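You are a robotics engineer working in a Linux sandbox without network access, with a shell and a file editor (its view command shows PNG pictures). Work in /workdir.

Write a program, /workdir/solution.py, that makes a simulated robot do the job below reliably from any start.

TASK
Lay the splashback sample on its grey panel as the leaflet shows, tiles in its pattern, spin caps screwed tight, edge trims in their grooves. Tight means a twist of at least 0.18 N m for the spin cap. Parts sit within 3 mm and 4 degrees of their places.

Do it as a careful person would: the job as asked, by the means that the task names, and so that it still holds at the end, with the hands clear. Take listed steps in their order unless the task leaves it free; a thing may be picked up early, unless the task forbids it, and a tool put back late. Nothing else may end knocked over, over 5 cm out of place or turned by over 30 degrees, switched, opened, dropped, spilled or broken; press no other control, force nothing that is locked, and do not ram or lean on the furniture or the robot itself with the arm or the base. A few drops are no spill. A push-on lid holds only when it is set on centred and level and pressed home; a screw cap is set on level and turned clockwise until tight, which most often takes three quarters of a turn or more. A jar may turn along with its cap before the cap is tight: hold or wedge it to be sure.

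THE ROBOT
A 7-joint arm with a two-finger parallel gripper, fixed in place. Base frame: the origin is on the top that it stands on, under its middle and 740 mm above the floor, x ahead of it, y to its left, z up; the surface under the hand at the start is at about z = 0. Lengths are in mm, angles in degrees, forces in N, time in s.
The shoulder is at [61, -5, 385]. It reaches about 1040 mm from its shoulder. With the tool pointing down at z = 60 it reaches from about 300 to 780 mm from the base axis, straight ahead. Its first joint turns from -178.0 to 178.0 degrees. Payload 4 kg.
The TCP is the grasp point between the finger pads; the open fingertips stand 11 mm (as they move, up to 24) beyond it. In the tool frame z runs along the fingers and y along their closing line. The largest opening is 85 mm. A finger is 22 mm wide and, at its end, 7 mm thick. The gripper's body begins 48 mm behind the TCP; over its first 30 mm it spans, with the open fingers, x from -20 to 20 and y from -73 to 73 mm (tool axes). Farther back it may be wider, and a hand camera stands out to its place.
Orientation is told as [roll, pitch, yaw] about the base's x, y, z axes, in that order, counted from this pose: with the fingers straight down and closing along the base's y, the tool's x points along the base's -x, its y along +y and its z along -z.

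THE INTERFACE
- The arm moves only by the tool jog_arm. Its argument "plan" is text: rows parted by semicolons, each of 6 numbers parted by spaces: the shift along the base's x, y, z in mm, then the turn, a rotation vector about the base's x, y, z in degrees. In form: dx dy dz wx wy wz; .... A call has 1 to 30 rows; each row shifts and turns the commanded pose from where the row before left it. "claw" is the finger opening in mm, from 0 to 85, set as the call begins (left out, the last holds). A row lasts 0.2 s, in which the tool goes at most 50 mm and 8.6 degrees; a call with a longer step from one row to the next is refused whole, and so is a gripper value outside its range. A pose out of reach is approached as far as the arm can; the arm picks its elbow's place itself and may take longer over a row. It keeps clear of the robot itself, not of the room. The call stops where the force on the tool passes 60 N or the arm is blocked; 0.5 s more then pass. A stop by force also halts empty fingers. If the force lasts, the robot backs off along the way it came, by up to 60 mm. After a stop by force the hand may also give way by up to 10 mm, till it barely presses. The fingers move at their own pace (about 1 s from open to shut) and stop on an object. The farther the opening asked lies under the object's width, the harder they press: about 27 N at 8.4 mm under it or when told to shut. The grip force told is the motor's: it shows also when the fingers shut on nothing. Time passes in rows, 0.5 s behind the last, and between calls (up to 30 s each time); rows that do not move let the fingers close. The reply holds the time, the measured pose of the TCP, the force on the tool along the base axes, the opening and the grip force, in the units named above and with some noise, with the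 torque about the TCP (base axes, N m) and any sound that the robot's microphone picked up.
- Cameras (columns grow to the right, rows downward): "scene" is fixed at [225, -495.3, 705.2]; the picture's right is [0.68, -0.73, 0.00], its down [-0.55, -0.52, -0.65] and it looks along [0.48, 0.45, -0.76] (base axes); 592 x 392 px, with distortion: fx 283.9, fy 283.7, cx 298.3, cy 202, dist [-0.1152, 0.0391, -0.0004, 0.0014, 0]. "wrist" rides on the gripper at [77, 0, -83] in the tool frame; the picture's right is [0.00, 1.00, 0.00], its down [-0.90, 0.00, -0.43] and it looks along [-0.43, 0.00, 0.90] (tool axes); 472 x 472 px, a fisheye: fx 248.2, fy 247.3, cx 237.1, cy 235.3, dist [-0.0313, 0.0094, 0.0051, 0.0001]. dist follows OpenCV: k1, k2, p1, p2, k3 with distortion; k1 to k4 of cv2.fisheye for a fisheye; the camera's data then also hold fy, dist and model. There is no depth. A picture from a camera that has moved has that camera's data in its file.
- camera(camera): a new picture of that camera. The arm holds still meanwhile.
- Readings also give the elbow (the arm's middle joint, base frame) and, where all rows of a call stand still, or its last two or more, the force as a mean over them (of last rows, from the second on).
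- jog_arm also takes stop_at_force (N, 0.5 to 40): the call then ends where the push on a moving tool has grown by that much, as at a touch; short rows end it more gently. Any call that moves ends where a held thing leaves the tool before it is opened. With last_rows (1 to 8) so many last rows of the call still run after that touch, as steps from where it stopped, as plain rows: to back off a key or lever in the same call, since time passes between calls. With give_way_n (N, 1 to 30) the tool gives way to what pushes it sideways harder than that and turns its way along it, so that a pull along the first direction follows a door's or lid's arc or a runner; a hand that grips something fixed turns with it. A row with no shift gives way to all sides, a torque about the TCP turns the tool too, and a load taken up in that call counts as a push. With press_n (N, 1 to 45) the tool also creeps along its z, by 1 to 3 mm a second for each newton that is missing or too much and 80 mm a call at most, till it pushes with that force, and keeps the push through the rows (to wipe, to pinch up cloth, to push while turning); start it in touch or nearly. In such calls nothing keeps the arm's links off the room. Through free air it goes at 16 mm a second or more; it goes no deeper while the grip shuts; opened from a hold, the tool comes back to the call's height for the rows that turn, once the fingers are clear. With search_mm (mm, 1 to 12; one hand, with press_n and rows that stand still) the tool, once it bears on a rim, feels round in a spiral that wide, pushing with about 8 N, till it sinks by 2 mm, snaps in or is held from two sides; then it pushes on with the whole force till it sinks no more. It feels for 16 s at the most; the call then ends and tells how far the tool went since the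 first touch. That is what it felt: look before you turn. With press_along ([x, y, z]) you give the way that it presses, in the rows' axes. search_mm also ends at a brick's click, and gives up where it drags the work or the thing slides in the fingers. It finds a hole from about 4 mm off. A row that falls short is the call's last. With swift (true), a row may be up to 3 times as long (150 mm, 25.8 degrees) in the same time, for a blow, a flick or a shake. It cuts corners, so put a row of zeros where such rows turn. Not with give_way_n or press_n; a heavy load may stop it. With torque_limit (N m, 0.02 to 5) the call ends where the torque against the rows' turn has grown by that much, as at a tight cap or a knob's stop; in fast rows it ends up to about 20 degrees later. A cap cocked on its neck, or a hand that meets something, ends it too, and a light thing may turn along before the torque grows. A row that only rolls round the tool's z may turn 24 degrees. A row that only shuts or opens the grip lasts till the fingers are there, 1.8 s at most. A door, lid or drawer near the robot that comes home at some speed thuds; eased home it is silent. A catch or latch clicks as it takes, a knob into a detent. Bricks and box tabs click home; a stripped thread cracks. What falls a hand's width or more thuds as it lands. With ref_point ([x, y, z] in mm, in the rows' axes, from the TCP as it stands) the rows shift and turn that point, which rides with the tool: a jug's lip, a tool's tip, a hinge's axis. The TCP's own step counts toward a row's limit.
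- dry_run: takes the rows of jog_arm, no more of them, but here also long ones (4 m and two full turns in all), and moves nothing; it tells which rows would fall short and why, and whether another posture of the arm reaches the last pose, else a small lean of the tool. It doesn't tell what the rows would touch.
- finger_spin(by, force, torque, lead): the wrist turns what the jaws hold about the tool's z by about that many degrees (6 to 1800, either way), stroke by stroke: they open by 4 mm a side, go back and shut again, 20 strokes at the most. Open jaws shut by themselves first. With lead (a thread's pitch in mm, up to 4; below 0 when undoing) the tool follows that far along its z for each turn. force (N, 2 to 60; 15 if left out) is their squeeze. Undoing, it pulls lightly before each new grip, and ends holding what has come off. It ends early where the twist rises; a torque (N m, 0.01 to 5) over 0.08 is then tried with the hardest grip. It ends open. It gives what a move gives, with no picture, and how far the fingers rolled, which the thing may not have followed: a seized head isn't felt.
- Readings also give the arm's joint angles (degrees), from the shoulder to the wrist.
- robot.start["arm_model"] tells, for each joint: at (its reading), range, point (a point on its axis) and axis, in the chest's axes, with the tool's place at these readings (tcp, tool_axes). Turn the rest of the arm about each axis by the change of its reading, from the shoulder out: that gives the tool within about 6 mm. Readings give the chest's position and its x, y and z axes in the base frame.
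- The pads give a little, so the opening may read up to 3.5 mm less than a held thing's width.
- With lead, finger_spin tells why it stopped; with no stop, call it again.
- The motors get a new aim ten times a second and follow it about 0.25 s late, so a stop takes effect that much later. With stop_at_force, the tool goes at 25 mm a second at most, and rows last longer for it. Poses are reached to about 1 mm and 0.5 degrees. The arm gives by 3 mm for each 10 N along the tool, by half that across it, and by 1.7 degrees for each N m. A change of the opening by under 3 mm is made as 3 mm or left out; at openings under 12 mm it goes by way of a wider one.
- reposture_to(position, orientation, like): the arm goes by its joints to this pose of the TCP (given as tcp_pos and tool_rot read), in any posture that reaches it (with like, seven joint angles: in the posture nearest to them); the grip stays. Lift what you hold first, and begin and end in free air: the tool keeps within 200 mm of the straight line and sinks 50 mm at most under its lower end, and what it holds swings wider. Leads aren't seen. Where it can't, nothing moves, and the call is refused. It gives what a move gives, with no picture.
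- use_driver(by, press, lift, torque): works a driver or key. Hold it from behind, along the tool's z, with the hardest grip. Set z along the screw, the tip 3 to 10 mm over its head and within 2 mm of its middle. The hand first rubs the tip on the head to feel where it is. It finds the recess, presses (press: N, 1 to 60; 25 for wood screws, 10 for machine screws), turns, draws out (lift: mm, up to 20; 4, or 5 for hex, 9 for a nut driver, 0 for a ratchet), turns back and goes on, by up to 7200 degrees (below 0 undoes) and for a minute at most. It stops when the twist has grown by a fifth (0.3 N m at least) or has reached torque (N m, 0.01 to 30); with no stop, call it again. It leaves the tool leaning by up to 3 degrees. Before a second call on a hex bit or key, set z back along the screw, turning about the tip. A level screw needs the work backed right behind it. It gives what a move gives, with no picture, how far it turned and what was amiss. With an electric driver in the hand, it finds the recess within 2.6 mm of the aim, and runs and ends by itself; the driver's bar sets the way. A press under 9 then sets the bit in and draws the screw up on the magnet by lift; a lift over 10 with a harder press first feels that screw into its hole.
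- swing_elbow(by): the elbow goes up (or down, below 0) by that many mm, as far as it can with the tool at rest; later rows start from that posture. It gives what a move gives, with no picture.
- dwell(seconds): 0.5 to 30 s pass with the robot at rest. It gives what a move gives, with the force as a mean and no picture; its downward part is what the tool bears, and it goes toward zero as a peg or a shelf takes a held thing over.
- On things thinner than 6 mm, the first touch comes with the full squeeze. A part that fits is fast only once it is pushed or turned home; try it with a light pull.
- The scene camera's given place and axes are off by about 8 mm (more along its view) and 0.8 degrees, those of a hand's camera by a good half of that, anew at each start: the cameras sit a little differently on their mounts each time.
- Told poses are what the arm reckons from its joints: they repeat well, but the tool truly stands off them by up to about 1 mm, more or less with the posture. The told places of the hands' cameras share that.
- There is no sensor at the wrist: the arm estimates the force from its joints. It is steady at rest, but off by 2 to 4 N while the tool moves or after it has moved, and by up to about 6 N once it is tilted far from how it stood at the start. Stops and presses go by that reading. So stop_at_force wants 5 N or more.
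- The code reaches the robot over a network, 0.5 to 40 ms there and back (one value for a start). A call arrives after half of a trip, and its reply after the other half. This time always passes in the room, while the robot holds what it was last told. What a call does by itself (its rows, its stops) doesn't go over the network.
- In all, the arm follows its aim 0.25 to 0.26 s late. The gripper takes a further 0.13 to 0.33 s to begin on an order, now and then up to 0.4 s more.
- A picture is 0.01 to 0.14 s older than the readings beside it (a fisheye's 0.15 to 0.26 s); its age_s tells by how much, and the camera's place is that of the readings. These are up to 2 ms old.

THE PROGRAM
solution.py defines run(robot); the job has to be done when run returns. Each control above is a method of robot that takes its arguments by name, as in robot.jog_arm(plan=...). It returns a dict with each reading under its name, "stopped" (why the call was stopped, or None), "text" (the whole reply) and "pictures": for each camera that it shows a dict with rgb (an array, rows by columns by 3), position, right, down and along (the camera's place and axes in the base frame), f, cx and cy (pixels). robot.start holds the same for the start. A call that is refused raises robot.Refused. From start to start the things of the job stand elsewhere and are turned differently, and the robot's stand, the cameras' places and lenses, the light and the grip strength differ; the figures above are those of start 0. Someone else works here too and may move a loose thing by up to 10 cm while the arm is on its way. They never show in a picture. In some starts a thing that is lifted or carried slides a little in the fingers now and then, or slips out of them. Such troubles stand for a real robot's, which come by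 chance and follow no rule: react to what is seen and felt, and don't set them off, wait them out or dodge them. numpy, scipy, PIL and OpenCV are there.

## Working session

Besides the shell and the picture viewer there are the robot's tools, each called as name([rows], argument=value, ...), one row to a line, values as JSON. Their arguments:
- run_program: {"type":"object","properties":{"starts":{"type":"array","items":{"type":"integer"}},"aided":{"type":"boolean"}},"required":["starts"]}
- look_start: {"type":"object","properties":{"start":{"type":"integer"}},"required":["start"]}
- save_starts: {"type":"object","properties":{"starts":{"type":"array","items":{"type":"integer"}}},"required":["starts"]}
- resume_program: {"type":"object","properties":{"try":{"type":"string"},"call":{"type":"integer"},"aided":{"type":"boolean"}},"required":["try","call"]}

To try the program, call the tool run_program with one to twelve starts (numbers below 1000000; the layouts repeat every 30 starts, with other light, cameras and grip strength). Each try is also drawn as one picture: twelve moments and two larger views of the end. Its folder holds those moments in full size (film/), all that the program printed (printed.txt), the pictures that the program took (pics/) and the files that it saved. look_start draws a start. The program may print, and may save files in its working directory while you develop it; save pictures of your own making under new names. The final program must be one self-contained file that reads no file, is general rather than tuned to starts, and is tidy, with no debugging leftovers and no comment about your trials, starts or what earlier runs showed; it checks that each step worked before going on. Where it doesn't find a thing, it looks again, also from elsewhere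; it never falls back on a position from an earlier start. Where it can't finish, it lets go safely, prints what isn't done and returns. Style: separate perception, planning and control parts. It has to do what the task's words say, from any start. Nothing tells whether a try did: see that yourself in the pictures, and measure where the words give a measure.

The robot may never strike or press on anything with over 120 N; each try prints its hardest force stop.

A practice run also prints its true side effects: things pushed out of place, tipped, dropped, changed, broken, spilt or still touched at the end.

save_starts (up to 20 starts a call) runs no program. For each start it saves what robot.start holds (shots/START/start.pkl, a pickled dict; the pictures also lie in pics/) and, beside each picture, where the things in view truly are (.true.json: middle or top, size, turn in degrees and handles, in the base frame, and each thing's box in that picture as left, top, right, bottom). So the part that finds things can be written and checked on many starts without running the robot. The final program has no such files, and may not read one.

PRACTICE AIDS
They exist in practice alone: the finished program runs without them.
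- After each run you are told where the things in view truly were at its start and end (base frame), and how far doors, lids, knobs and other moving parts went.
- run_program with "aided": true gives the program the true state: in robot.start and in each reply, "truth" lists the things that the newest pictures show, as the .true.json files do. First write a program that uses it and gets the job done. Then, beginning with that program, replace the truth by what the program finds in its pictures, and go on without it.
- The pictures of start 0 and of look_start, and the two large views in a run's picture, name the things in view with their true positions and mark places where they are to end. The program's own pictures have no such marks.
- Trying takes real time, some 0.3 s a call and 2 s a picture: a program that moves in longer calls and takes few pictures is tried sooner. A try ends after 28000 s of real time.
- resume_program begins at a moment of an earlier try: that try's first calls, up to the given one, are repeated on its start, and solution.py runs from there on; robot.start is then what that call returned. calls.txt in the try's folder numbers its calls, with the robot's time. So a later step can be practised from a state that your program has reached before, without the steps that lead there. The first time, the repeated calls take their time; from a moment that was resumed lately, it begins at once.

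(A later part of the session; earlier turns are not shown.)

```bash
cd /workdir && cat src/c_cam.py src/d_fit.py src/e_find.py
```

```text
# ====================================================================== perception

PAINTS = {"grey": (-0.01, 0.01), "cream": (0.03, -0.085), "wood": (0.10, -0.17), "brown": (0.12, -0.07),
          "blue": (-0.33, 0.33), "green": (-0.45, -0.16), "red": (0.70, -0.30)}     # chroma against the grey panel


def chroma(tone):
    """Log red and log blue over green."""
    return tone[..., [0, 2]] - tone[..., [1]]


GAMMA = 2.2         # the lens blurs the light itself, so edges are placed without bias only in grey levels to this power


class Optics:
    """What is learnt about the hand's camera: its error on its bracket, and the chroma that it gives to grey."""

    def __init__(self):
        self.mount, self.grey = np.eye(4), np.zeros(2)


class View:
    """A picture of the hand's fisheye camera."""

    def __init__(self, picture, tool, gap, optics):
        u, _, v = np.linalg.svd(np.array([picture["right"], picture["down"], picture["along"]], float).T)
        self.told, self.tool, self.gap, self.optics = pose(picture["position"], u @ v), tool, gap, optics
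        self.focal = np.array([picture["f"], picture["fy"]])
        self.centre = np.array([picture["cx"], picture["cy"]])
        self.lens = np.r_[np.array(picture["dist"], float)[::-1], 1.0]
        self.rgb = np.asarray(picture["rgb"], np.float32)
        self.light = cv2.GaussianBlur(self.rgb ** GAMMA, (0, 0), 0.6) + 22 ** GAMMA
        self.tone = np.log(cv2.GaussianBlur(self.rgb, (0, 0), 0.6) + 12)
        self.clear = self._clear_pixels()
        self.grain = self._grain()

    @property
    def pose(self):
        return self.told @ self.optics.mount

    def pixels(self, local):
        """Pixels of points given in the camera's frame."""
        r = np.hypot(local[..., 0], local[..., 1]) + 1e-9
        angle = np.minimum(np.arctan2(r, local[..., 2]), 1.5)
        return local[..., :2] * (angle * np.polyval(self.lens, angle ** 2) / r)[..., None] * self.focal + self.centre

    def project(self, points):
        return self.pixels(apply(inverse(self.pose), points))

    def rays(self, pixels):
        m = (np.asarray(pixels, float) - self.centre) / self.focal
        angle = bent = np.linalg.norm(m, axis=-1) + 1e-9
        for _ in range(6):
            angle = bent / np.polyval(self.lens, angle ** 2)
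        return np.concatenate([m * (np.sin(angle) / bent)[..., None], np.cos(angle)[..., None]], -1) @ self.pose[:3, :3].T

    def shows(self, points):
        """For each point, whether it is in the picture and not behind the hand."""
        return sample(self.clear, self.project(points)) > 0.99

    def paints(self):
        """For each paint a mask of the pixels whose colour is nearest to it."""
        tone = cv2.GaussianBlur(self.tone, (0, 0), 0.9)
        nearest = np.linalg.norm((chroma(tone) - self.optics.grey)[:, :, None] - list(PAINTS.values()), axis=3).argmin(2)
        masks = {paint: np.float32(nearest == k) * self.clear for k, paint in enumerate(PAINTS)}
        usual = np.median(tone[self.clear > 0, 1])
        masks["grey"] *= tone[..., 1] > usual - 0.6
        masks["cream"] *= tone[..., 1] > usual - 0.25
        return masks

    def ground(self, pixels, height):
        """Where the rays through the pixels meet the level plane at that height."""
        rays, eye = self.rays(pixels), self.pose[:3, 3]
        return eye + rays * ((height - eye[2]) / np.minimum(rays[..., 2], -0.05))[..., None]

    def _grain(self):
        """The direction of the edges, as a vector of twice its angle, with a length near 1 on a clear edge."""
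        grey = self.tone.mean(2, keepdims=True)
        layers = np.dstack([grey, 1.7 * cv2.GaussianBlur(self.tone - grey, (0, 0), 0.8)])
        dx, dy = (cv2.Sobel(layers, -1, *d, scale=1 / 8) for d in ((1, 0), (0, 1)))
        moments = cv2.GaussianBlur(np.dstack([(dy * dy - dx * dx).sum(2), -2 * (dx * dy).sum(2), (dx * dx + dy * dy).sum(2)]), (0, 0), 1.0)
        return moments[..., :2] / (moments[..., 2:] + 0.035 ** 2) * self.clear[..., None]

    def _clear_pixels(self):
        """1 where the picture shows the room, 0 on the hand itself and outside the lens's circle."""
        clear = np.zeros(self.rgb.shape[:2], np.uint8)
        cv2.circle(clear, tuple(int(c) for c in self.centre), 254, 1, -1)
        to_camera = inverse(self.pose) @ self.tool
        for box in hand_boxes(self.gap)[:-3]:
            outline = self.pixels(apply(to_camera, box.outline(4.0)))
            cv2.fillConvexPoly(clear, cv2.convexHull(np.round(outline).astype(np.int32)), 0)
        return cv2.erode(clear, np.ones((5, 5), np.uint8), borderValue=0).astype(np.float32)


def sample(image, pixels):
    """The image's values at the pixels (any shape ending in 2); 0 outside."""
    flat = np.asarray(pixels, np.float32).reshape(-1, 2)
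    spare = -len(flat) % 512
    grid = np.r_[flat, np.zeros((spare, 2), np.float32)].reshape(-1, 512, 2)
    values = cv2.remap(image, grid, None, cv2.INTER_LINEAR).reshape(len(flat) + spare, -1)[:len(flat)]
    return values.reshape(pixels.shape[:-1] + image.shape[2:])


class Matches:
    """For one picture: where the edges of a shape were found, near where they were expected."""

    def __init__(self, view, shape, relative, reach, hiders=()):
        eye = inverse(relative)[:3, 3]
        edges = shape.visible(eye)
        for box in hiders:
            edges = edges[~box.hides(edges[:, 0], eye)]
        at, ahead, *sides = (view.pixels(apply(relative, edges[:, 0] + 0.2 * d)) for d in (0, edges[:, 1], edges[:, 4], edges[:, 5]))
        normal = unit(ahead - at) @ [[0, 1], [-1, 0]]
        offsets = np.arange(-reach - 1, reach + 1.01, 0.5)
        keep = sample(view.clear, at[:, None] + normal[:, None] * np.array([-1.5, 1.5])[:, None]).min(1, initial=1) > 0.99 \
            if len(edges) else np.zeros(0, bool)
        self.view, self.points, self.normal, at = view, edges[keep, 0], normal[keep], at[keep]
        self.weight = self.found = self.strength = np.zeros(len(at))
        if not len(at):
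            return
        along = self.normal @ [[0, 1], [-1, 0]]
        line = at[:, None] + self.normal[:, None] * offsets[:, None]
        profile = sum(sample(view.light, line + k * along[:, None]) for k in (-1, 0, 1))
        slope = (profile[:, 2:] - profile[:, :-2]) / (GAMMA * profile.mean(1, keepdims=True))
        grey = slope.mean(2)
        contrast = np.sqrt(grey ** 2 + 3 * np.sum((slope - grey[..., None]) ** 2, 2))
        brighter, inward = (np.sign(np.round(np.sum((side[keep] - at) * self.normal, 1), 6))[:, None] for side in sides)
        contrast *= grey * brighter >= 0
        left, mid, right = contrast[:, :-2], contrast[:, 1:-1], contrast[:, 2:]
        nearness = np.exp(-(offsets[2:-2] / reach) ** 2)
        face = sample(view.tone, at + self.normal * inward * (reach + 4))
        inside = sample(view.tone, line[:, 2:-2] + (self.normal * inward)[:, None] * 2.2)
        alike = np.exp(-np.sum((inside - face[:, None]) ** 2, 2) * np.abs(inward) / 0.3 ** 2)
        merit = np.sqrt(mid) * nearness * alike * ((mid >= left) & (mid >= right) & (mid > 0.018) & (alike > 0.2))
        pick = np.arange(len(at)), merit.argmax(1)
        a, b, c = left[pick], mid[pick], right[pick]
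        self.found = np.sum(at * self.normal, 1) + offsets[2:-2][pick[1]] + 0.25 * (a - c) / (a - 2 * b + c - 1e-9)
        self.strength = b * (merit[pick] > 0)
        self.weight = np.minimum(self.strength / 0.08, 1)

    def errors(self, relative):
        """How far, in pixels, each edge point lies off its match for this pose in the camera's frame."""
        return np.sum(self.view.pixels(apply(relative, self.points)) * self.normal, 1) - self.found


def adjust(shape, views, relatives, stiffness, reaches, hiders=()):
    """Find the numbers x for which the shape, at the camera-frame poses relatives(x), lies on its edges.

    `stiffness` holds each number near 0. Returns x, and the share of the edges that was found.
    """
    x, steps = np.zeros(len(stiffness)), np.eye(len(stiffness)) * 0.05
    for reach in reaches:
        matches = [Matches(view, shape, T, reach, hiders) for view, T in zip(views, relatives(x))]
        weight = np.concatenate([m.weight for m in matches] + [[]])
        if np.count_nonzero(weight) < 8:
            return x, 0.0

        def errors(x):
            return np.concatenate([m.errors(T) for m, T in zip(matches, relatives(x))])

        error = errors(x)
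        J = np.stack([errors(x + step) - error for step in steps], 1) / 0.05
        for _ in range(4):
            w = weight / (1 + (error / (0.15 + 0.15 * reach)) ** 2)
            step = -np.linalg.solve(J.T @ (J * w[:, None]) + np.diag(np.add(stiffness, 0.05)), J.T @ (w * error) + stiffness * x)
            x, error = x + step, error + J @ step
    return x, float(np.sum(weight * np.exp(-(error / 0.8) ** 2)) / (len(weight) + 15))


def nudged(T, x):
    """The pose shifted by x[:3] and turned about its own origin by x[3:], in base axes."""
    return pose(T[:3, 3] + x[:3], turn(x[3:6]) @ T[:3, :3])


ANY_WAY, SLIDING, RISING = np.eye(6), np.eye(6)[[0, 1, 5]], np.eye(6)[[0, 1, 2, 5]]
SURE = 0.30        # the score from which a fit counts as the thing


def fit(shape, T, views, free=ANY_WAY, reaches=(5, 3, 2, 1.5), stiffness=0.02, hiders=()):
    """The pose near T that matches the pictures best, moved only along the rows of `free`, and its score."""
    cameras = [inverse(view.pose) for view in views]
    local = [box.moved(inverse(T)) for box in hiders]

    def relatives(x):
        moved = nudged(T, x @ free)
        return [camera @ moved for camera in cameras]

    x, score = adjust(shape, views, relatives, stiffness * np.ones(len(free)), reaches, local)
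    return nudged(T, x @ free), score


def lattice(*ranges):
    return np.array(list(itertools.product(*ranges)), float)


def painted(shape, T, shifts, views, paint):
    """For each shift, the share of the shape's upper faces that shows the paint, less what shows it beyond its ends."""
    def share(points):
        pixels = [view.project(points + shifts[:, None]) for view in views]
        return sum(sample(view.paints[paint], at).sum(1) for view, at in zip(views, pixels)) \
            / (1 + sum(sample(view.clear, at).sum(1) for view, at in zip(views, pixels)))

    return share(shape.skin(T)) - (0.3 * share(apply(T, shape.beyond)) if len(shape.beyond) else 0)


def search(shape, poses, shifts, views, keep=3, paint=None, points=60):
    """The few best of the given poses, each moved by the shift that lays its edges on those of the pictures."""
    results = []
    for T in poses:
        colour = painted(shape, T, shifts, views, paint) if paint else np.zeros(len(shifts))
        likely = colour >= colour.max() - 0.25
        total, seen = np.zeros(np.sum(likely)), 0.1 * points * len(views)
        for view in views:
            edges = shape.visible(apply(inverse(T), view.pose[:3, 3]))
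            edges = edges[::len(edges) // points + 1]
            if len(edges):
                at = apply(T, edges[:, 0])
                dx, dy = unit(view.project(apply(T, edges[:, 0] + 0.2 * edges[:, 1])) - view.project(at)).T
                pixels = view.project(at + shifts[likely, None])
                total = total + np.einsum("snk,nk->s", sample(view.grain, pixels), np.c_[dx * dx - dy * dy, 2 * dx * dy])
                seen = seen + sample(view.clear, pixels).sum(1)
        merit = total / seen + 0.7 * colour[likely]
        results.append((merit.max(), shifted(T, shifts[likely][merit.argmax()])))
    return [T for _, T in sorted(results, key=lambda result: -result[0])[:keep]]


def facing(views, point, count):
    """The nearest few pictures that show the point."""
    around = point + lattice((-12, 12), (-12, 12), [0])
    return sorted((view for view in views if view.shows(around).all()), key=lambda view: np.linalg.norm(view.pose[:3, 3] - point))[:count]


def best_fit(shape, guesses, views, **options):
    return max((fit(shape, T, views, **options) for T in guesses), key=lambda result: result[1], default=(None, 0.0))


def blobs(mask, least):
    """The pixels (column, row) of each patch of the mask that has at least so many."""
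    labels, _ = ndimage.label(mask)
    found = [np.argwhere(labels[box] == n + 1)[:, ::-1] + (box[1].start, box[0].start)
             for n, box in enumerate(ndimage.find_objects(labels)) if labels[box].size >= least]
    return [pixels.astype(float) for pixels in found if len(pixels) >= least]


def main_axis(points):
    """Middle, heading and spreads (along, across) of points on a level plane."""
    spread, axes = np.linalg.eigh(np.cov(points[:, :2].T))
    return points.mean(0), np.degrees(np.arctan2(axes[1, 1], axes[0, 1])), np.sqrt(12 * np.abs(spread[::-1]))


def find_panel(views):
    """The panel's pose and its score, starting from the yellow label on its near edge."""
    guesses = []
    for view in views:
        r, g, b = np.moveaxis(cv2.GaussianBlur(view.tone, (0, 0), 1.0), 2, 0)
        yellow = np.minimum(r, g + 0.15) - b
        stands_out = yellow - cv2.morphologyEx(yellow, cv2.MORPH_OPEN, np.ones((41, 41), np.uint8))
        for pixels in blobs(cv2.dilate(np.uint8((stands_out > 0.3) & (yellow > 0.5)), np.ones((3, 3))) * view.clear, 60):
            middle, heading, (length, width) = main_axis(view.ground(pixels, PANEL_TOP))
            if 50 < length < 160 and width < 35 and np.hypot(*middle[:2]) < 800:
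                poses = [flat_pose(*middle, heading + turned) @ pose((0, 95, 0)) for turned in (-3, 0, 3, 177, 180, 183)]
                shifts = lattice(range(-24, 25, 4), (-4, 0, 4), [0]) @ turn(Z, heading).T
                guesses += search(PANEL, poses, shifts, [view], keep=1)
    T, score = best_fit(PANEL, guesses, views, free=RISING, reaches=(9, 6, 4, 3, 2))
    return (T if T is None else shifted(T, Z * (PANEL_TOP - T[2, 3]))), score


def calibrate(views, panel):
    """Work out the camera's error on its bracket from pictures of the panel; returns the panel's pose and a score."""
    optics, shifts = views[0].optics, lattice(range(-16, 17, 2), range(-16, 17, 2), [0])
    poses = [panel @ flat_pose(0, 0, z, yaw) for z in range(-12, 13, 4) for yaw in (-1.5, 0, 1.5)]
    fits = [(view, *best_fit(PANEL, search(PANEL, poses, shifts, [view], 2, points=150), [view])) for view in views]
    seen = [(view, inverse(view.pose) @ T) for view, T, score in fits if score > SURE]
    if not seen:
        return panel, 0.0

    def misfit(x):
        errors = [difference(view.told @ nudged(np.eye(4), x) @ T, nudged(panel, x[6:] @ SLIDING)) for view, T in seen]
        return np.r_[np.ravel(errors * np.array([1, 1, 1, 2, 2, 2])), x[:6] / [4, 4, 8, 0.5, 0.5, 0.5]]

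    def relatives(x):
        return [inverse(view.told @ nudged(mount, x)) @ nudged(panel, x[6:] @ SLIDING) for view, _ in seen]

    x = least_squares(misfit, np.zeros(9), loss="soft_l1").x
    mount, panel = nudged(np.eye(4), x), nudged(panel, x[6:] @ SLIDING)
    x, score = adjust(PANEL, [view for view, _ in seen], relatives, np.r_[0.2, 0.2, 0.05, 5, 5, 5, 0, 0, 0], (4, 3, 2, 1.5))
    optics.mount = nudged(mount, x)
    return nudged(panel, x[6:] @ SLIDING), score


def find_leaflet(views, panel):
    """The pose of the leaflet's foot, which stands somewhere behind the panel, and its score."""
    poses = [panel @ flat_pose(0, 0, -PANEL_TOP, yaw) for yaw in range(-20, 21, 2)]
    shifts = lattice(range(-140, 141, 5), range(100, 281, 4), [0]) @ panel[:3, :3].T
    return best_fit(LEAFLET, search(LEAFLET, poses, shifts, views, keep=4), views, free=SLIDING)


def find_tray(shape, views, leaflet, side):
    """The pose of the tray on that side (-1 is left) of the leaflet, and its score."""
    poses = [leaflet @ flat_pose(340 * side, -120, 0, yaw) for yaw in range(-12, 13)]
    shifts = lattice(range(-72, 73, 4), range(-72, 73, 4), [0]) @ leaflet[:3, :3].T
    views = facing(views, poses[0][:3, 3], 4)
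    return best_fit(shape, search(shape, poses, shifts, views), views, free=SLIDING)


COLOURS = ("blue", "green", "cream")
PRINTED_CHROMA = np.array([[-0.30, 0.30], [-0.40, -0.17], [0.05, -0.13]])     # against the paper


def shade(views, points):
    """The median tone at the points, over all pictures that show them."""
    tones = np.concatenate([sample(view.tone, view.project(points))[view.shows(points)] for view in views])
    return np.median(tones, 0) if len(tones) else None


def read_pattern(views, leaflet):
    """The colour that the leaflet's view from above gives each tile, by (column, row); None if it is unclear."""
    patch, cells = lattice((-8, -4, 0, 4, 8), (-3, 0, 3), [0]), list(itertools.product((-1, 0, 1), repeat=2))
    paper = shade(views, apply(leaflet @ SHEET, patch + (26, 45, 0)))
    tones = [shade(views, apply(leaflet @ SHEET, patch + (103 + 34.5 * i, 48 + 17.9 * j, 0))) for i, j in cells]
    if paper is None or any(tone is None for tone in tones):
        return None
    misfit = np.linalg.norm(chroma(np.array(tones) - paper)[:, None] - PRINTED_CHROMA, axis=2)
    chosen = linear_sum_assignment(np.repeat(misfit, 3, 1))[1] // 3
    return {cell: COLOURS[k] for cell, k in zip(cells, chosen)} if np.sum(chosen != misfit.argmin(1)) == 0 else None
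```

```bash
cd /workdir && cat src/f_room.py
```

```text
KIT = {"blue": (TILE, "blue", 3), "green": (TILE, "green", 3), "cream": (TILE, "cream", 3), "cap": (CAP, "red", 4),
       "long trim": (LONG_TRIM, "grey", 1), "short trim": (SHORT_TRIM, "grey", 2), "post": (POST, "grey", 4)}
ROBOT_STAND = [Box.span((-100, 123), (-131, 220), (76, 103)), Box.span((-105, 105), (-105, 105), (0, 76)),
               Box.span((-90, -20), (137, 207), (0, 900)), Box.span((-85, 115), (-85, 85), (0, 330))]
LEAFLET_SHEET = Box.span((-218, 218), (0, 310), (-25, 1)).moved(SHEET)
FURNITURE = [LEAFLET_SHEET, Box.span((-218, 218), (60, 240), (0, 105)), Box.span((-260, 420), (215, 800), (0, 450))]
BEHIND_ROBOT = Box.span((-1500, 1500), (-1500, -680), (0, 1500))
BENCH = Box.span((-565, 620), (-600, 195), (-50, 80))      # these four in the leaflet's frame


class Part:
    """A part of the kit and where it is. `slot` is the place in the sample that it fills, if it does."""

    def __init__(self, kind, T, score):
        self.kind, self.T, self.score, self.slot = kind, T, score, None
        self.shape, self.paint, _ = KIT[kind]
        self.tried = []         # the grasps that have been tried on it as it lies

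    @property
    def middle(self):
        return apply(self.T, self.shape.middle)

    def boxes(self):
        return [box.moved(self.T) for box in self.shape.boxes]


class Room:
    """What is known of the things around the robot."""

    def __init__(self):
        self.panel = self.leaflet = None
        self.trays, self.parts = [], []
        self.phantoms = []              # what looked like a part on the panel, though the fingers found nothing there
        self.unexplored = 275.0         # below this height there may be things that are not known yet

    def move_panel(self, T):
        for part in self.parts:
            if part.slot:
                part.T = T @ inverse(self.panel) @ part.T
        self.panel = T

    def sample(self):
        """The shape of the panel with the tiles that are laid on it."""
        shape, placed = Shape("sample", PANEL.boxes), [part for part in self.parts if part.slot]
        shape.hiders = [box.moved(part.slot.local) for part in placed for box in part.shape.hiders or part.shape.boxes[:1]]
        shape.step, shape.edges, shape.rounded = 8.0, PANEL.edges, PANEL.rounded
        for x, y in (part.slot.local[:2, 3] for part in placed if part.shape is TILE):
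            shape.rectangle((x - 49.55, x + 49.55), (y - 24.55, y + 24.55), TILE_HEIGHT, plain=True)
        return shape

    def furniture(self):
        return [] if self.leaflet is None else [box.moved(self.leaflet) for box in FURNITURE]

    def tall_things(self):
        return self.furniture() + [box for box in self.part_boxes() if box.high[2] > 120]

    def floors(self):
        things = self.trays + ([] if self.panel is None else [(PANEL, self.panel)])
        return [box.moved(T) for shape, T in things for box in shape.boxes]

    def part_boxes(self, but=None):
        """The boxes of all parts but one, or but those of a list."""
        return [box for part in self.parts if part not in (but if isinstance(but, list) else [but]) for box in part.boxes()]

    def loose(self, kind=None):
        return [part for part in self.parts if not part.slot and kind in (None, part.kind)]

    def heights(self, but):
        """A function that gives, for points, the height of the highest thing at that place."""
        image = np.zeros((1000, 1000), np.float32)
        for box in sorted(ROBOT_STAND + self.furniture() + self.floors() + self.part_boxes(but), key=lambda box: box.high[2]):
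            cv2.fillConvexPoly(image, cv2.convexHull(np.round(box.corners()[:, :2] / 2 + 500).astype(np.int32)), float(box.high[2]))
        return lambda points: sample(image, np.round(points[..., :2] / 2 + 500))

    def obstacles(self, but=None):
        unknown = [] if self.leaflet is None else [BEHIND_ROBOT.moved(self.leaflet)]
        if self.unexplored:
            unknown.append(Box.span((-2000, 2000), (-2000, 2000), (0, self.unexplored)))
        return ROBOT_STAND + self.furniture() + self.floors() + self.part_boxes(but) + unknown

    def levels(self, point, reach):
        """The heights of what a thing near the point may rest on."""
        tiles = [box for part in self.parts if part.shape is TILE and tilt_of(part.T) < 2 for box in part.boxes() if box.high[2] < point[2] + 2]
        boxes = [box for box in self.floors() + tiles if box.distance(np.r_[point[:2], box.T[2, 3]]) < reach]
        covered = any(box.grown((-reach, -reach, 1)).distance(np.r_[point[:2], box.high[2]]) < 0 for box in boxes)
        sunk = np.linalg.norm(np.array(POCKETS + SHORT_GROOVES + [LONG_GROOVE]) - apply(inverse(self.panel), point)[:2], axis=1).min() < 8
        return sorted({round(box.high[2]) for box in boxes} | (set() if covered else {0}) | ({PANEL_TOP - POCKET_DEPTH} if sunk else set()))

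    def on_panel(self, part):
        return np.all(np.abs(apply(inverse(self.panel) @ part.T, part.shape.points))[:, :2] < PANEL.boxes[0].half[:2], 1).any()

    def missing(self, kind):
        return KIT[kind][2] - sum(part.kind == kind for part in self.parts)

    def add(self, part, views):
        """Take in a part. If the kit is complete already, it must be a known one that has been moved here from near by."""
        def distance(other):
            return np.linalg.norm(other.middle - part.middle)

        if any(other.kind == part.kind and distance(other) < 15 for other in self.phantoms):
            return False
        if self.missing(part.kind) <= 0:
            stale = [other for other in self.loose(part.kind) if distance(other) < 130 and not any(self.in_sight(other, view) for view in views)]
            if part.score < 0.42 or not stale:
                return False
            self.parts.remove(min(stale, key=distance))
        self.parts.append(part)
        return True

    def in_sight(self, part, view):
        """Whether the picture shows most of the part, from near by and from above."""
        points, eye = part.shape.skin(part.T), view.pose[:3, 3]
        if part.shape.stands_tall(part.T):
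            return np.mean(view.shows(apply(part.T, part.shape.points))) > 0.3 and np.linalg.norm(eye - part.middle) < 300
        hidden = np.any([box.hides(points, eye) for box in self.hiders(part.middle, part)], 0)
        return np.mean(view.shows(points) & ~hidden) > 0.5 and unit(eye - part.middle)[2] > 0.5

    def hiders(self, point, but=None, reach=60):
        near = [box for box in self.part_boxes(but) if box.distance(point) < reach]
        return near + ROBOT_STAND[:1] + self.furniture()[:1]


def attitudes(shape, heading):
    """The ways in which a part may be turned: first the usual ones, then the rare ones."""
    def turned(headings, tips, rolls=(0,)):
        return [turn(Z, a) @ turn(X, b) @ turn(Z, c) for a in headings for b in tips for c in rolls]

    if shape is TILE:
        return turned(heading + np.arange(0, 180, 6), [0]), \
            turned(heading + np.arange(0, 180, 10), (-15, 15)) + turned(heading + np.arange(0, 180, 10), (-12, 12), [90])
    if shape is POST:
        return turned(range(0, 90, 10), [0]), \
            turned(range(0, 360, 12), (99, 85)) + turned(range(0, 360, 20), (25, 60), (0, 30, 60))
    if shape is CAP:
        return turned([0], [0]), turned(range(0, 180, 12), [90]) + turned(range(0, 360, 30), (25, 60))
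    return turned(heading + np.arange(-3, 3.1, 1), (0, 90, -90)), turned(heading + np.arange(-6, 6.1, 1.5), (180, 45, -45, 135, -135))


def seen_through(shape, T, views, room):
    """The share of the panel's marks that show although a thing at the pose T would hide them."""
    found, count = 0.0, 10
    for view in views:
        relative = inverse(view.pose) @ room.panel
        marks = Matches(view, PANEL, relative, 1.5)
        hidden = shape.boxes[0].moved(T).grown(-1).hides(apply(room.panel, marks.points), view.pose[:3, 3])
        found, count = found + np.sum(marks.weight * hidden * (np.abs(marks.errors(relative)) < 0.8)), count + hidden.sum()
    return found / count


def judge(kind, T, views, room, but=None, free=ANY_WAY, reaches=(5, 3, 2, 1.5), stiffness=0.02):
    """Fit a part of that kind near the pose T; returns its pose and a score from its edges and its colour."""
    shape, paint, _ = KIT[kind]
    point = apply(T, shape.middle)
    T, score = fit(shape, T, views, free, reaches, stiffness, room.hiders(point, but, 60 + np.ptp(shape.points[:, 0]) / 2))
    colour = np.mean(sorted(painted(shape, T, np.zeros((1, 3)), [view], paint)[0] for view in views)[-2:])
    panel = PANEL.boxes[0].moved(shifted(room.panel, -Z * POCKET_DEPTH * (paint == "grey")))
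    sunk = -min(clearance(apply(T, shape.points), room.part_boxes(but) + [panel]), 0)
    if "trim" in kind:
        score *= np.clip(1.5 - 2.5 * seen_through(shape, T, views, room), 0, 1)
    glare = 0.3 * (shape is TILE and but is not None)      # a known tile may look white in places
    return T, score * np.clip(colour / 0.8 + glare, 0, 1) * np.clip(1.6 - sunk / 4, 0, 1)


def resting_turn(T):
    """The turn nearest to that of T in which one of the thing's axes is upright."""
    axis = np.argmax(np.abs(T[2, :3]))
    up = T[:3, axis] * np.sign(T[2, axis])
    return turn(unit(np.cross(up, Z)), np.degrees(np.arccos(min(up[2], 1)))) @ T[:3, :3]


def slope_of(T):
    return np.degrees(np.arccos(min(np.abs(T[2, :3]).max(), 1)))


def supported(shape, T, room, but):
    """Whether a thing at the pose T touches other things on all sides of its middle, without sinking into them."""
    points, middle = apply(T, shape.points), apply(T, shape.middle)
    gaps = np.min([points[:, 2]] + [box.distance(points) for box in room.floors() + room.hiders(middle, but, 160)], 0)
    around = (points[gaps < 2.5] - middle) @ np.array([turn(Z, a) @ X for a in range(0, 360, 30)]).T
    return gaps.min() > -2.5 and around.max(0, initial=-99).min() > -3


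def settle(kind, T, score, views, room, but=None, others=()):
    """Parts mostly lie flat on a known level. That is tried near the pose T and near the others, and taken unless T is clearly better."""
    shape, paint, _ = KIT[kind]
    fits = []
    for start in (start for start in (T, *others) if slope_of(start) < (25 if "trim" in kind else 9)):
        middle = apply(start, shape.middle)
        for guess in (shape.resting(resting_turn(start), *middle[:2], level) for level in room.levels(middle, 12)):
            if abs(apply(guess, shape.middle)[2] - middle[2]) < 8:
                flat, flat_score = judge(kind, guess, views, room, but, RISING, (4, 2, 1.5), np.array([0.02, 0.02, 6, 0.02]))
                rise = flat[2, 3] - guess[2, 3]
                fits.append((shifted(flat, -Z * rise), flat_score * np.clip(1.4 - abs(rise) / 4, 0, 1)))
    flat, flat_score = max(fits, key=lambda result: result[1], default=(T, 0))
    if flat_score > (0.85 if slope_of(T) > 3 and supported(shape, T, room, but) else 0.7) * score:
        T, score = flat, max(score, flat_score)
    if shape is CAP and 10 < tilt_of(T) < 170:      # it has no front: its y is taken to be level
        side = unit(np.cross(Z, T[:3, 2]))
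        T = pose(T[:3, 3], np.c_[np.cross(side, T[:3, 2]), side, T[:3, 2]])
    return T, score


def identify(kind, points, views, room):
    """The best pose of a part of that kind that makes a patch of colour, given as points, and its score."""
    shape, paint, _ = KIT[kind]
    middle, heading, (length, _) = main_axis(points)
    views, size = facing(views, middle, 3), np.ptp(shape.points[:, 0])
    along, across = (max(12, abs(size - length) / 2 + 8) if size > 50 else 12), (21 if shape is TILE else 12)
    levels = np.array(room.levels(middle, size / 2 + 8), float)
    shifts = lattice(np.arange(-along, along + 1, 3), np.arange(-across, across + 1, 3 if shape is TILE else 2), levels) @ turn(Z, heading).T
    best = (None, 0.0)
    for turns in attitudes(shape, heading):
        if views and best[1] < 0.5:
            guesses = search(shape, [shape.resting(R, *middle[:2], 0) for R in turns], shifts, views[:2], 5, paint)
            best = max([best] + [judge(kind, T, views, room) for T in guesses], key=lambda result: result[1])
    return settle(kind, *best, views, room) if best[1] else best


def patches(view, paint, room):
    """The patches of a paint that lie on the bench, each as points on the table's plane."""
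    mask = view.paints[paint]
    if paint == "grey":
        outline = view.project(PANEL.boxes[0].moved(room.panel).grown(2).outline(10))
        on_panel = cv2.fillConvexPoly(np.zeros(mask.shape, np.uint8), cv2.convexHull(np.round(outline).astype(np.int32)), 1)
        green = view.rgb[..., 1].astype(np.uint8)
        mask = mask * ((on_panel == 0) | (green > 1.13 * cv2.medianBlur(green, 61)))
    eye, found = view.pose[:3, 3], []
    for pixels in blobs(cv2.morphologyEx(mask, cv2.MORPH_OPEN, np.ones((4, 4), np.uint8)), 40):
        points = view.ground(pixels[::len(pixels) // 400 + 1], 0.0)
        hidden = np.any([box.grown(4).hides(points, eye) for box in ROBOT_STAND + room.furniture()], 0)
        keep = ~hidden & (BENCH.moved(room.leaflet).distance(points) < 0) & (unit(eye - points)[:, 2] > 0.55)
        if keep.mean() > 0.3:
            cut = sample(cv2.erode(view.clear, np.ones((7, 7)), borderValue=0), pixels).min() < 1 or not keep.all()
            found.append((cut, np.linalg.norm(points.mean(0) - eye), points[keep], len(pixels) / len(points), eye))
    return found


def discover(views, room):
    """Add to the room those parts in the pictures that are not known yet."""
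    for paint in ("blue", "green", "red", "cream", "grey"):
        kinds = [kind for kind in KIT if KIT[kind][1] == paint]
        failed = []
        for *_, points, pixels_each, eye in sorted((p for view in views for p in patches(view, paint, room)), key=lambda p: p[:2]):
            while True:
                near = [box.grown(4) for box in room.part_boxes() if box.distance(points).min() < 70]
                points = points[~np.any([box.hides(points, eye) for box in near] + [np.zeros(len(points))], 0)]
                area = len(points) * pixels_each * (np.linalg.norm(points.mean(0) - eye) / 248) ** 2 if len(points) > 8 else 0
                if area < (1200 if KIT[kinds[0]][0] is TILE else 220):
                    break
                floor = room.levels(points.mean(0), 1)[-1]
                raised = eye + (points - eye) * (1 - (floor + 16) / eye[2])
                middle, _, (length, _) = main_axis(raised)
                if sum(np.linalg.norm(middle - other) < 15 for other in failed) > 1:
                    break
                fits = [(kind, *identify(kind, raised, views, room)) for kind in kinds
                        if paint != "grey" or (length > 70) != (kind == "post") or 55 < length < 110]
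                kind, T, score = max(fits, key=lambda result: result[2], default=(None, None, 0))
                if score < SURE or not room.add(Part(kind, T, score), views):
                    failed.append(middle)
                    break


def track(part, views, room, also=()):
    """Bring a part's pose up to date, looking near it and near the poses `also`; returns False if the pictures show that it is no longer there."""
    seen = [view for view in facing(views, part.middle, 4) if room.in_sight(part, view)][:3]
    if not seen:
        return True
    if part.shape.stands_tall(part.T):
        T, score = fit(part.shape, part.T, seen, SLIDING, stiffness=np.array([0.3, 0.3, 3]))
        part.T = T if score >= SURE and apart(T, part.T)[0] < 4 else part.T
        return score >= 0.5 * SURE
    near = [part.T, *also] + search(part.shape, [part.T], lattice(np.arange(-7.5, 8, 1.5), np.arange(-7.5, 8, 1.5), [0]), seen, 1, part.paint)
    T, score = max((judge(part.kind, guess, seen, room, part) for guess in near), key=lambda result: result[1])
    if score < 0.5 and part.shape in (POST, CAP):       # it may have been tipped
        tipped = [part.T @ pose(R=turn(Z, heading) @ turn(X, tip) @ turn(Z, -heading)) for heading in range(0, 360, 45) for tip in (9, 18)]
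        guesses = search(part.shape, tipped, lattice(range(-6, 7, 2), range(-6, 7, 2), (0, 2, 4, 6)), seen, 3)
        T, score = max([(T, score)] + [judge(part.kind, guess, seen, room, part) for guess in guesses], key=lambda result: result[1])
    T, score = settle(part.kind, T, score, seen, room, part, near)
    if score >= SURE and (len(seen) > 1 or score > 1.5 * fit(part.shape, part.T, seen, SLIDING, (1.5,), 50)[1]):
        part.T, part.score = T, score
        return True
    colour = max(painted(part.shape, part.T, np.zeros((1, 3)), [view], part.paint)[0] for view in seen)
    return fit(part.shape, part.T, seen, SLIDING, (2, 1.5))[1] >= 0.8 * SURE or (colour > 0.8 and part.paint != "grey")


def review(views, room):
    """Bring the loose parts up to date with new pictures: forget those that are gone, add those that have come."""
    for part in room.loose():
        if not track(part, views, room):
            room.parts.remove(part)
    discover(views, room)


def track_panel(views, room, hiders=()):
    """The panel's pose as the pictures show it close to where it was, and the score."""
    hiders = list(hiders) + [box for part in room.loose() if room.on_panel(part) for box in part.boxes()]
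    rough, score = fit(room.sample(), room.panel, views, SLIDING, (6, 3, 2), hiders=hiders)
    placed = [box.moved(rough @ inverse(room.panel)) for part in room.parts if part.slot for box in part.boxes()]
    return fit(PANEL, rough, views, RISING, (2, 1.5), np.array([0.5, 0.5, 3, 2]), hiders + placed)[0], score


def refind_panel(views, room):
    """The panel's pose if it may have been moved by up to a hand's width, and the score."""
    shape, poses = room.sample(), [room.panel @ flat_pose(0, 0, 0, yaw) for yaw in np.arange(-36, 37, 1.5)]
    guesses = search(shape, poses, lattice(range(-120, 121, 4), range(-120, 121, 4), [0]), views, 4, points=100)
    return best_fit(shape, [room.panel] + guesses, views, free=SLIDING)


def in_hand(part, grasp, view):
    """The grasp as the picture shows it, and its score. Between the pads a part can only slide and swivel."""
    axes, believed = np.kron(np.eye(2), view.tool[:3, :3].T), view.tool @ inverse(grasp)
    kept = fit(part.shape, believed, [view], axes, (3, 2, 1.5), np.array([1.5, 3, 5, 8, 4, 6]))
    pads = view.tool @ pose(Z * 15)
    poses = [pads @ pose(R=turn(Y, a)) @ inverse(pads) @ believed for a in range(-42, 43, 3)]
    shifts = lattice(np.arange(-14, 15, 2), [0], np.arange(-4, 15, 2)) @ axes[:3, :3]
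    guesses = [believed] + search(part.shape, poses, shifts, [view], 3, part.paint)
    slid = best_fit(part.shape, guesses, [view], free=axes, stiffness=np.array([0.05, 2, 0.05, 5, 0.1, 5]))
    T, score = slid if slid[1] > 1.15 * kept[1] + 0.03 else kept
    return inverse(T) @ view.tool, score
```

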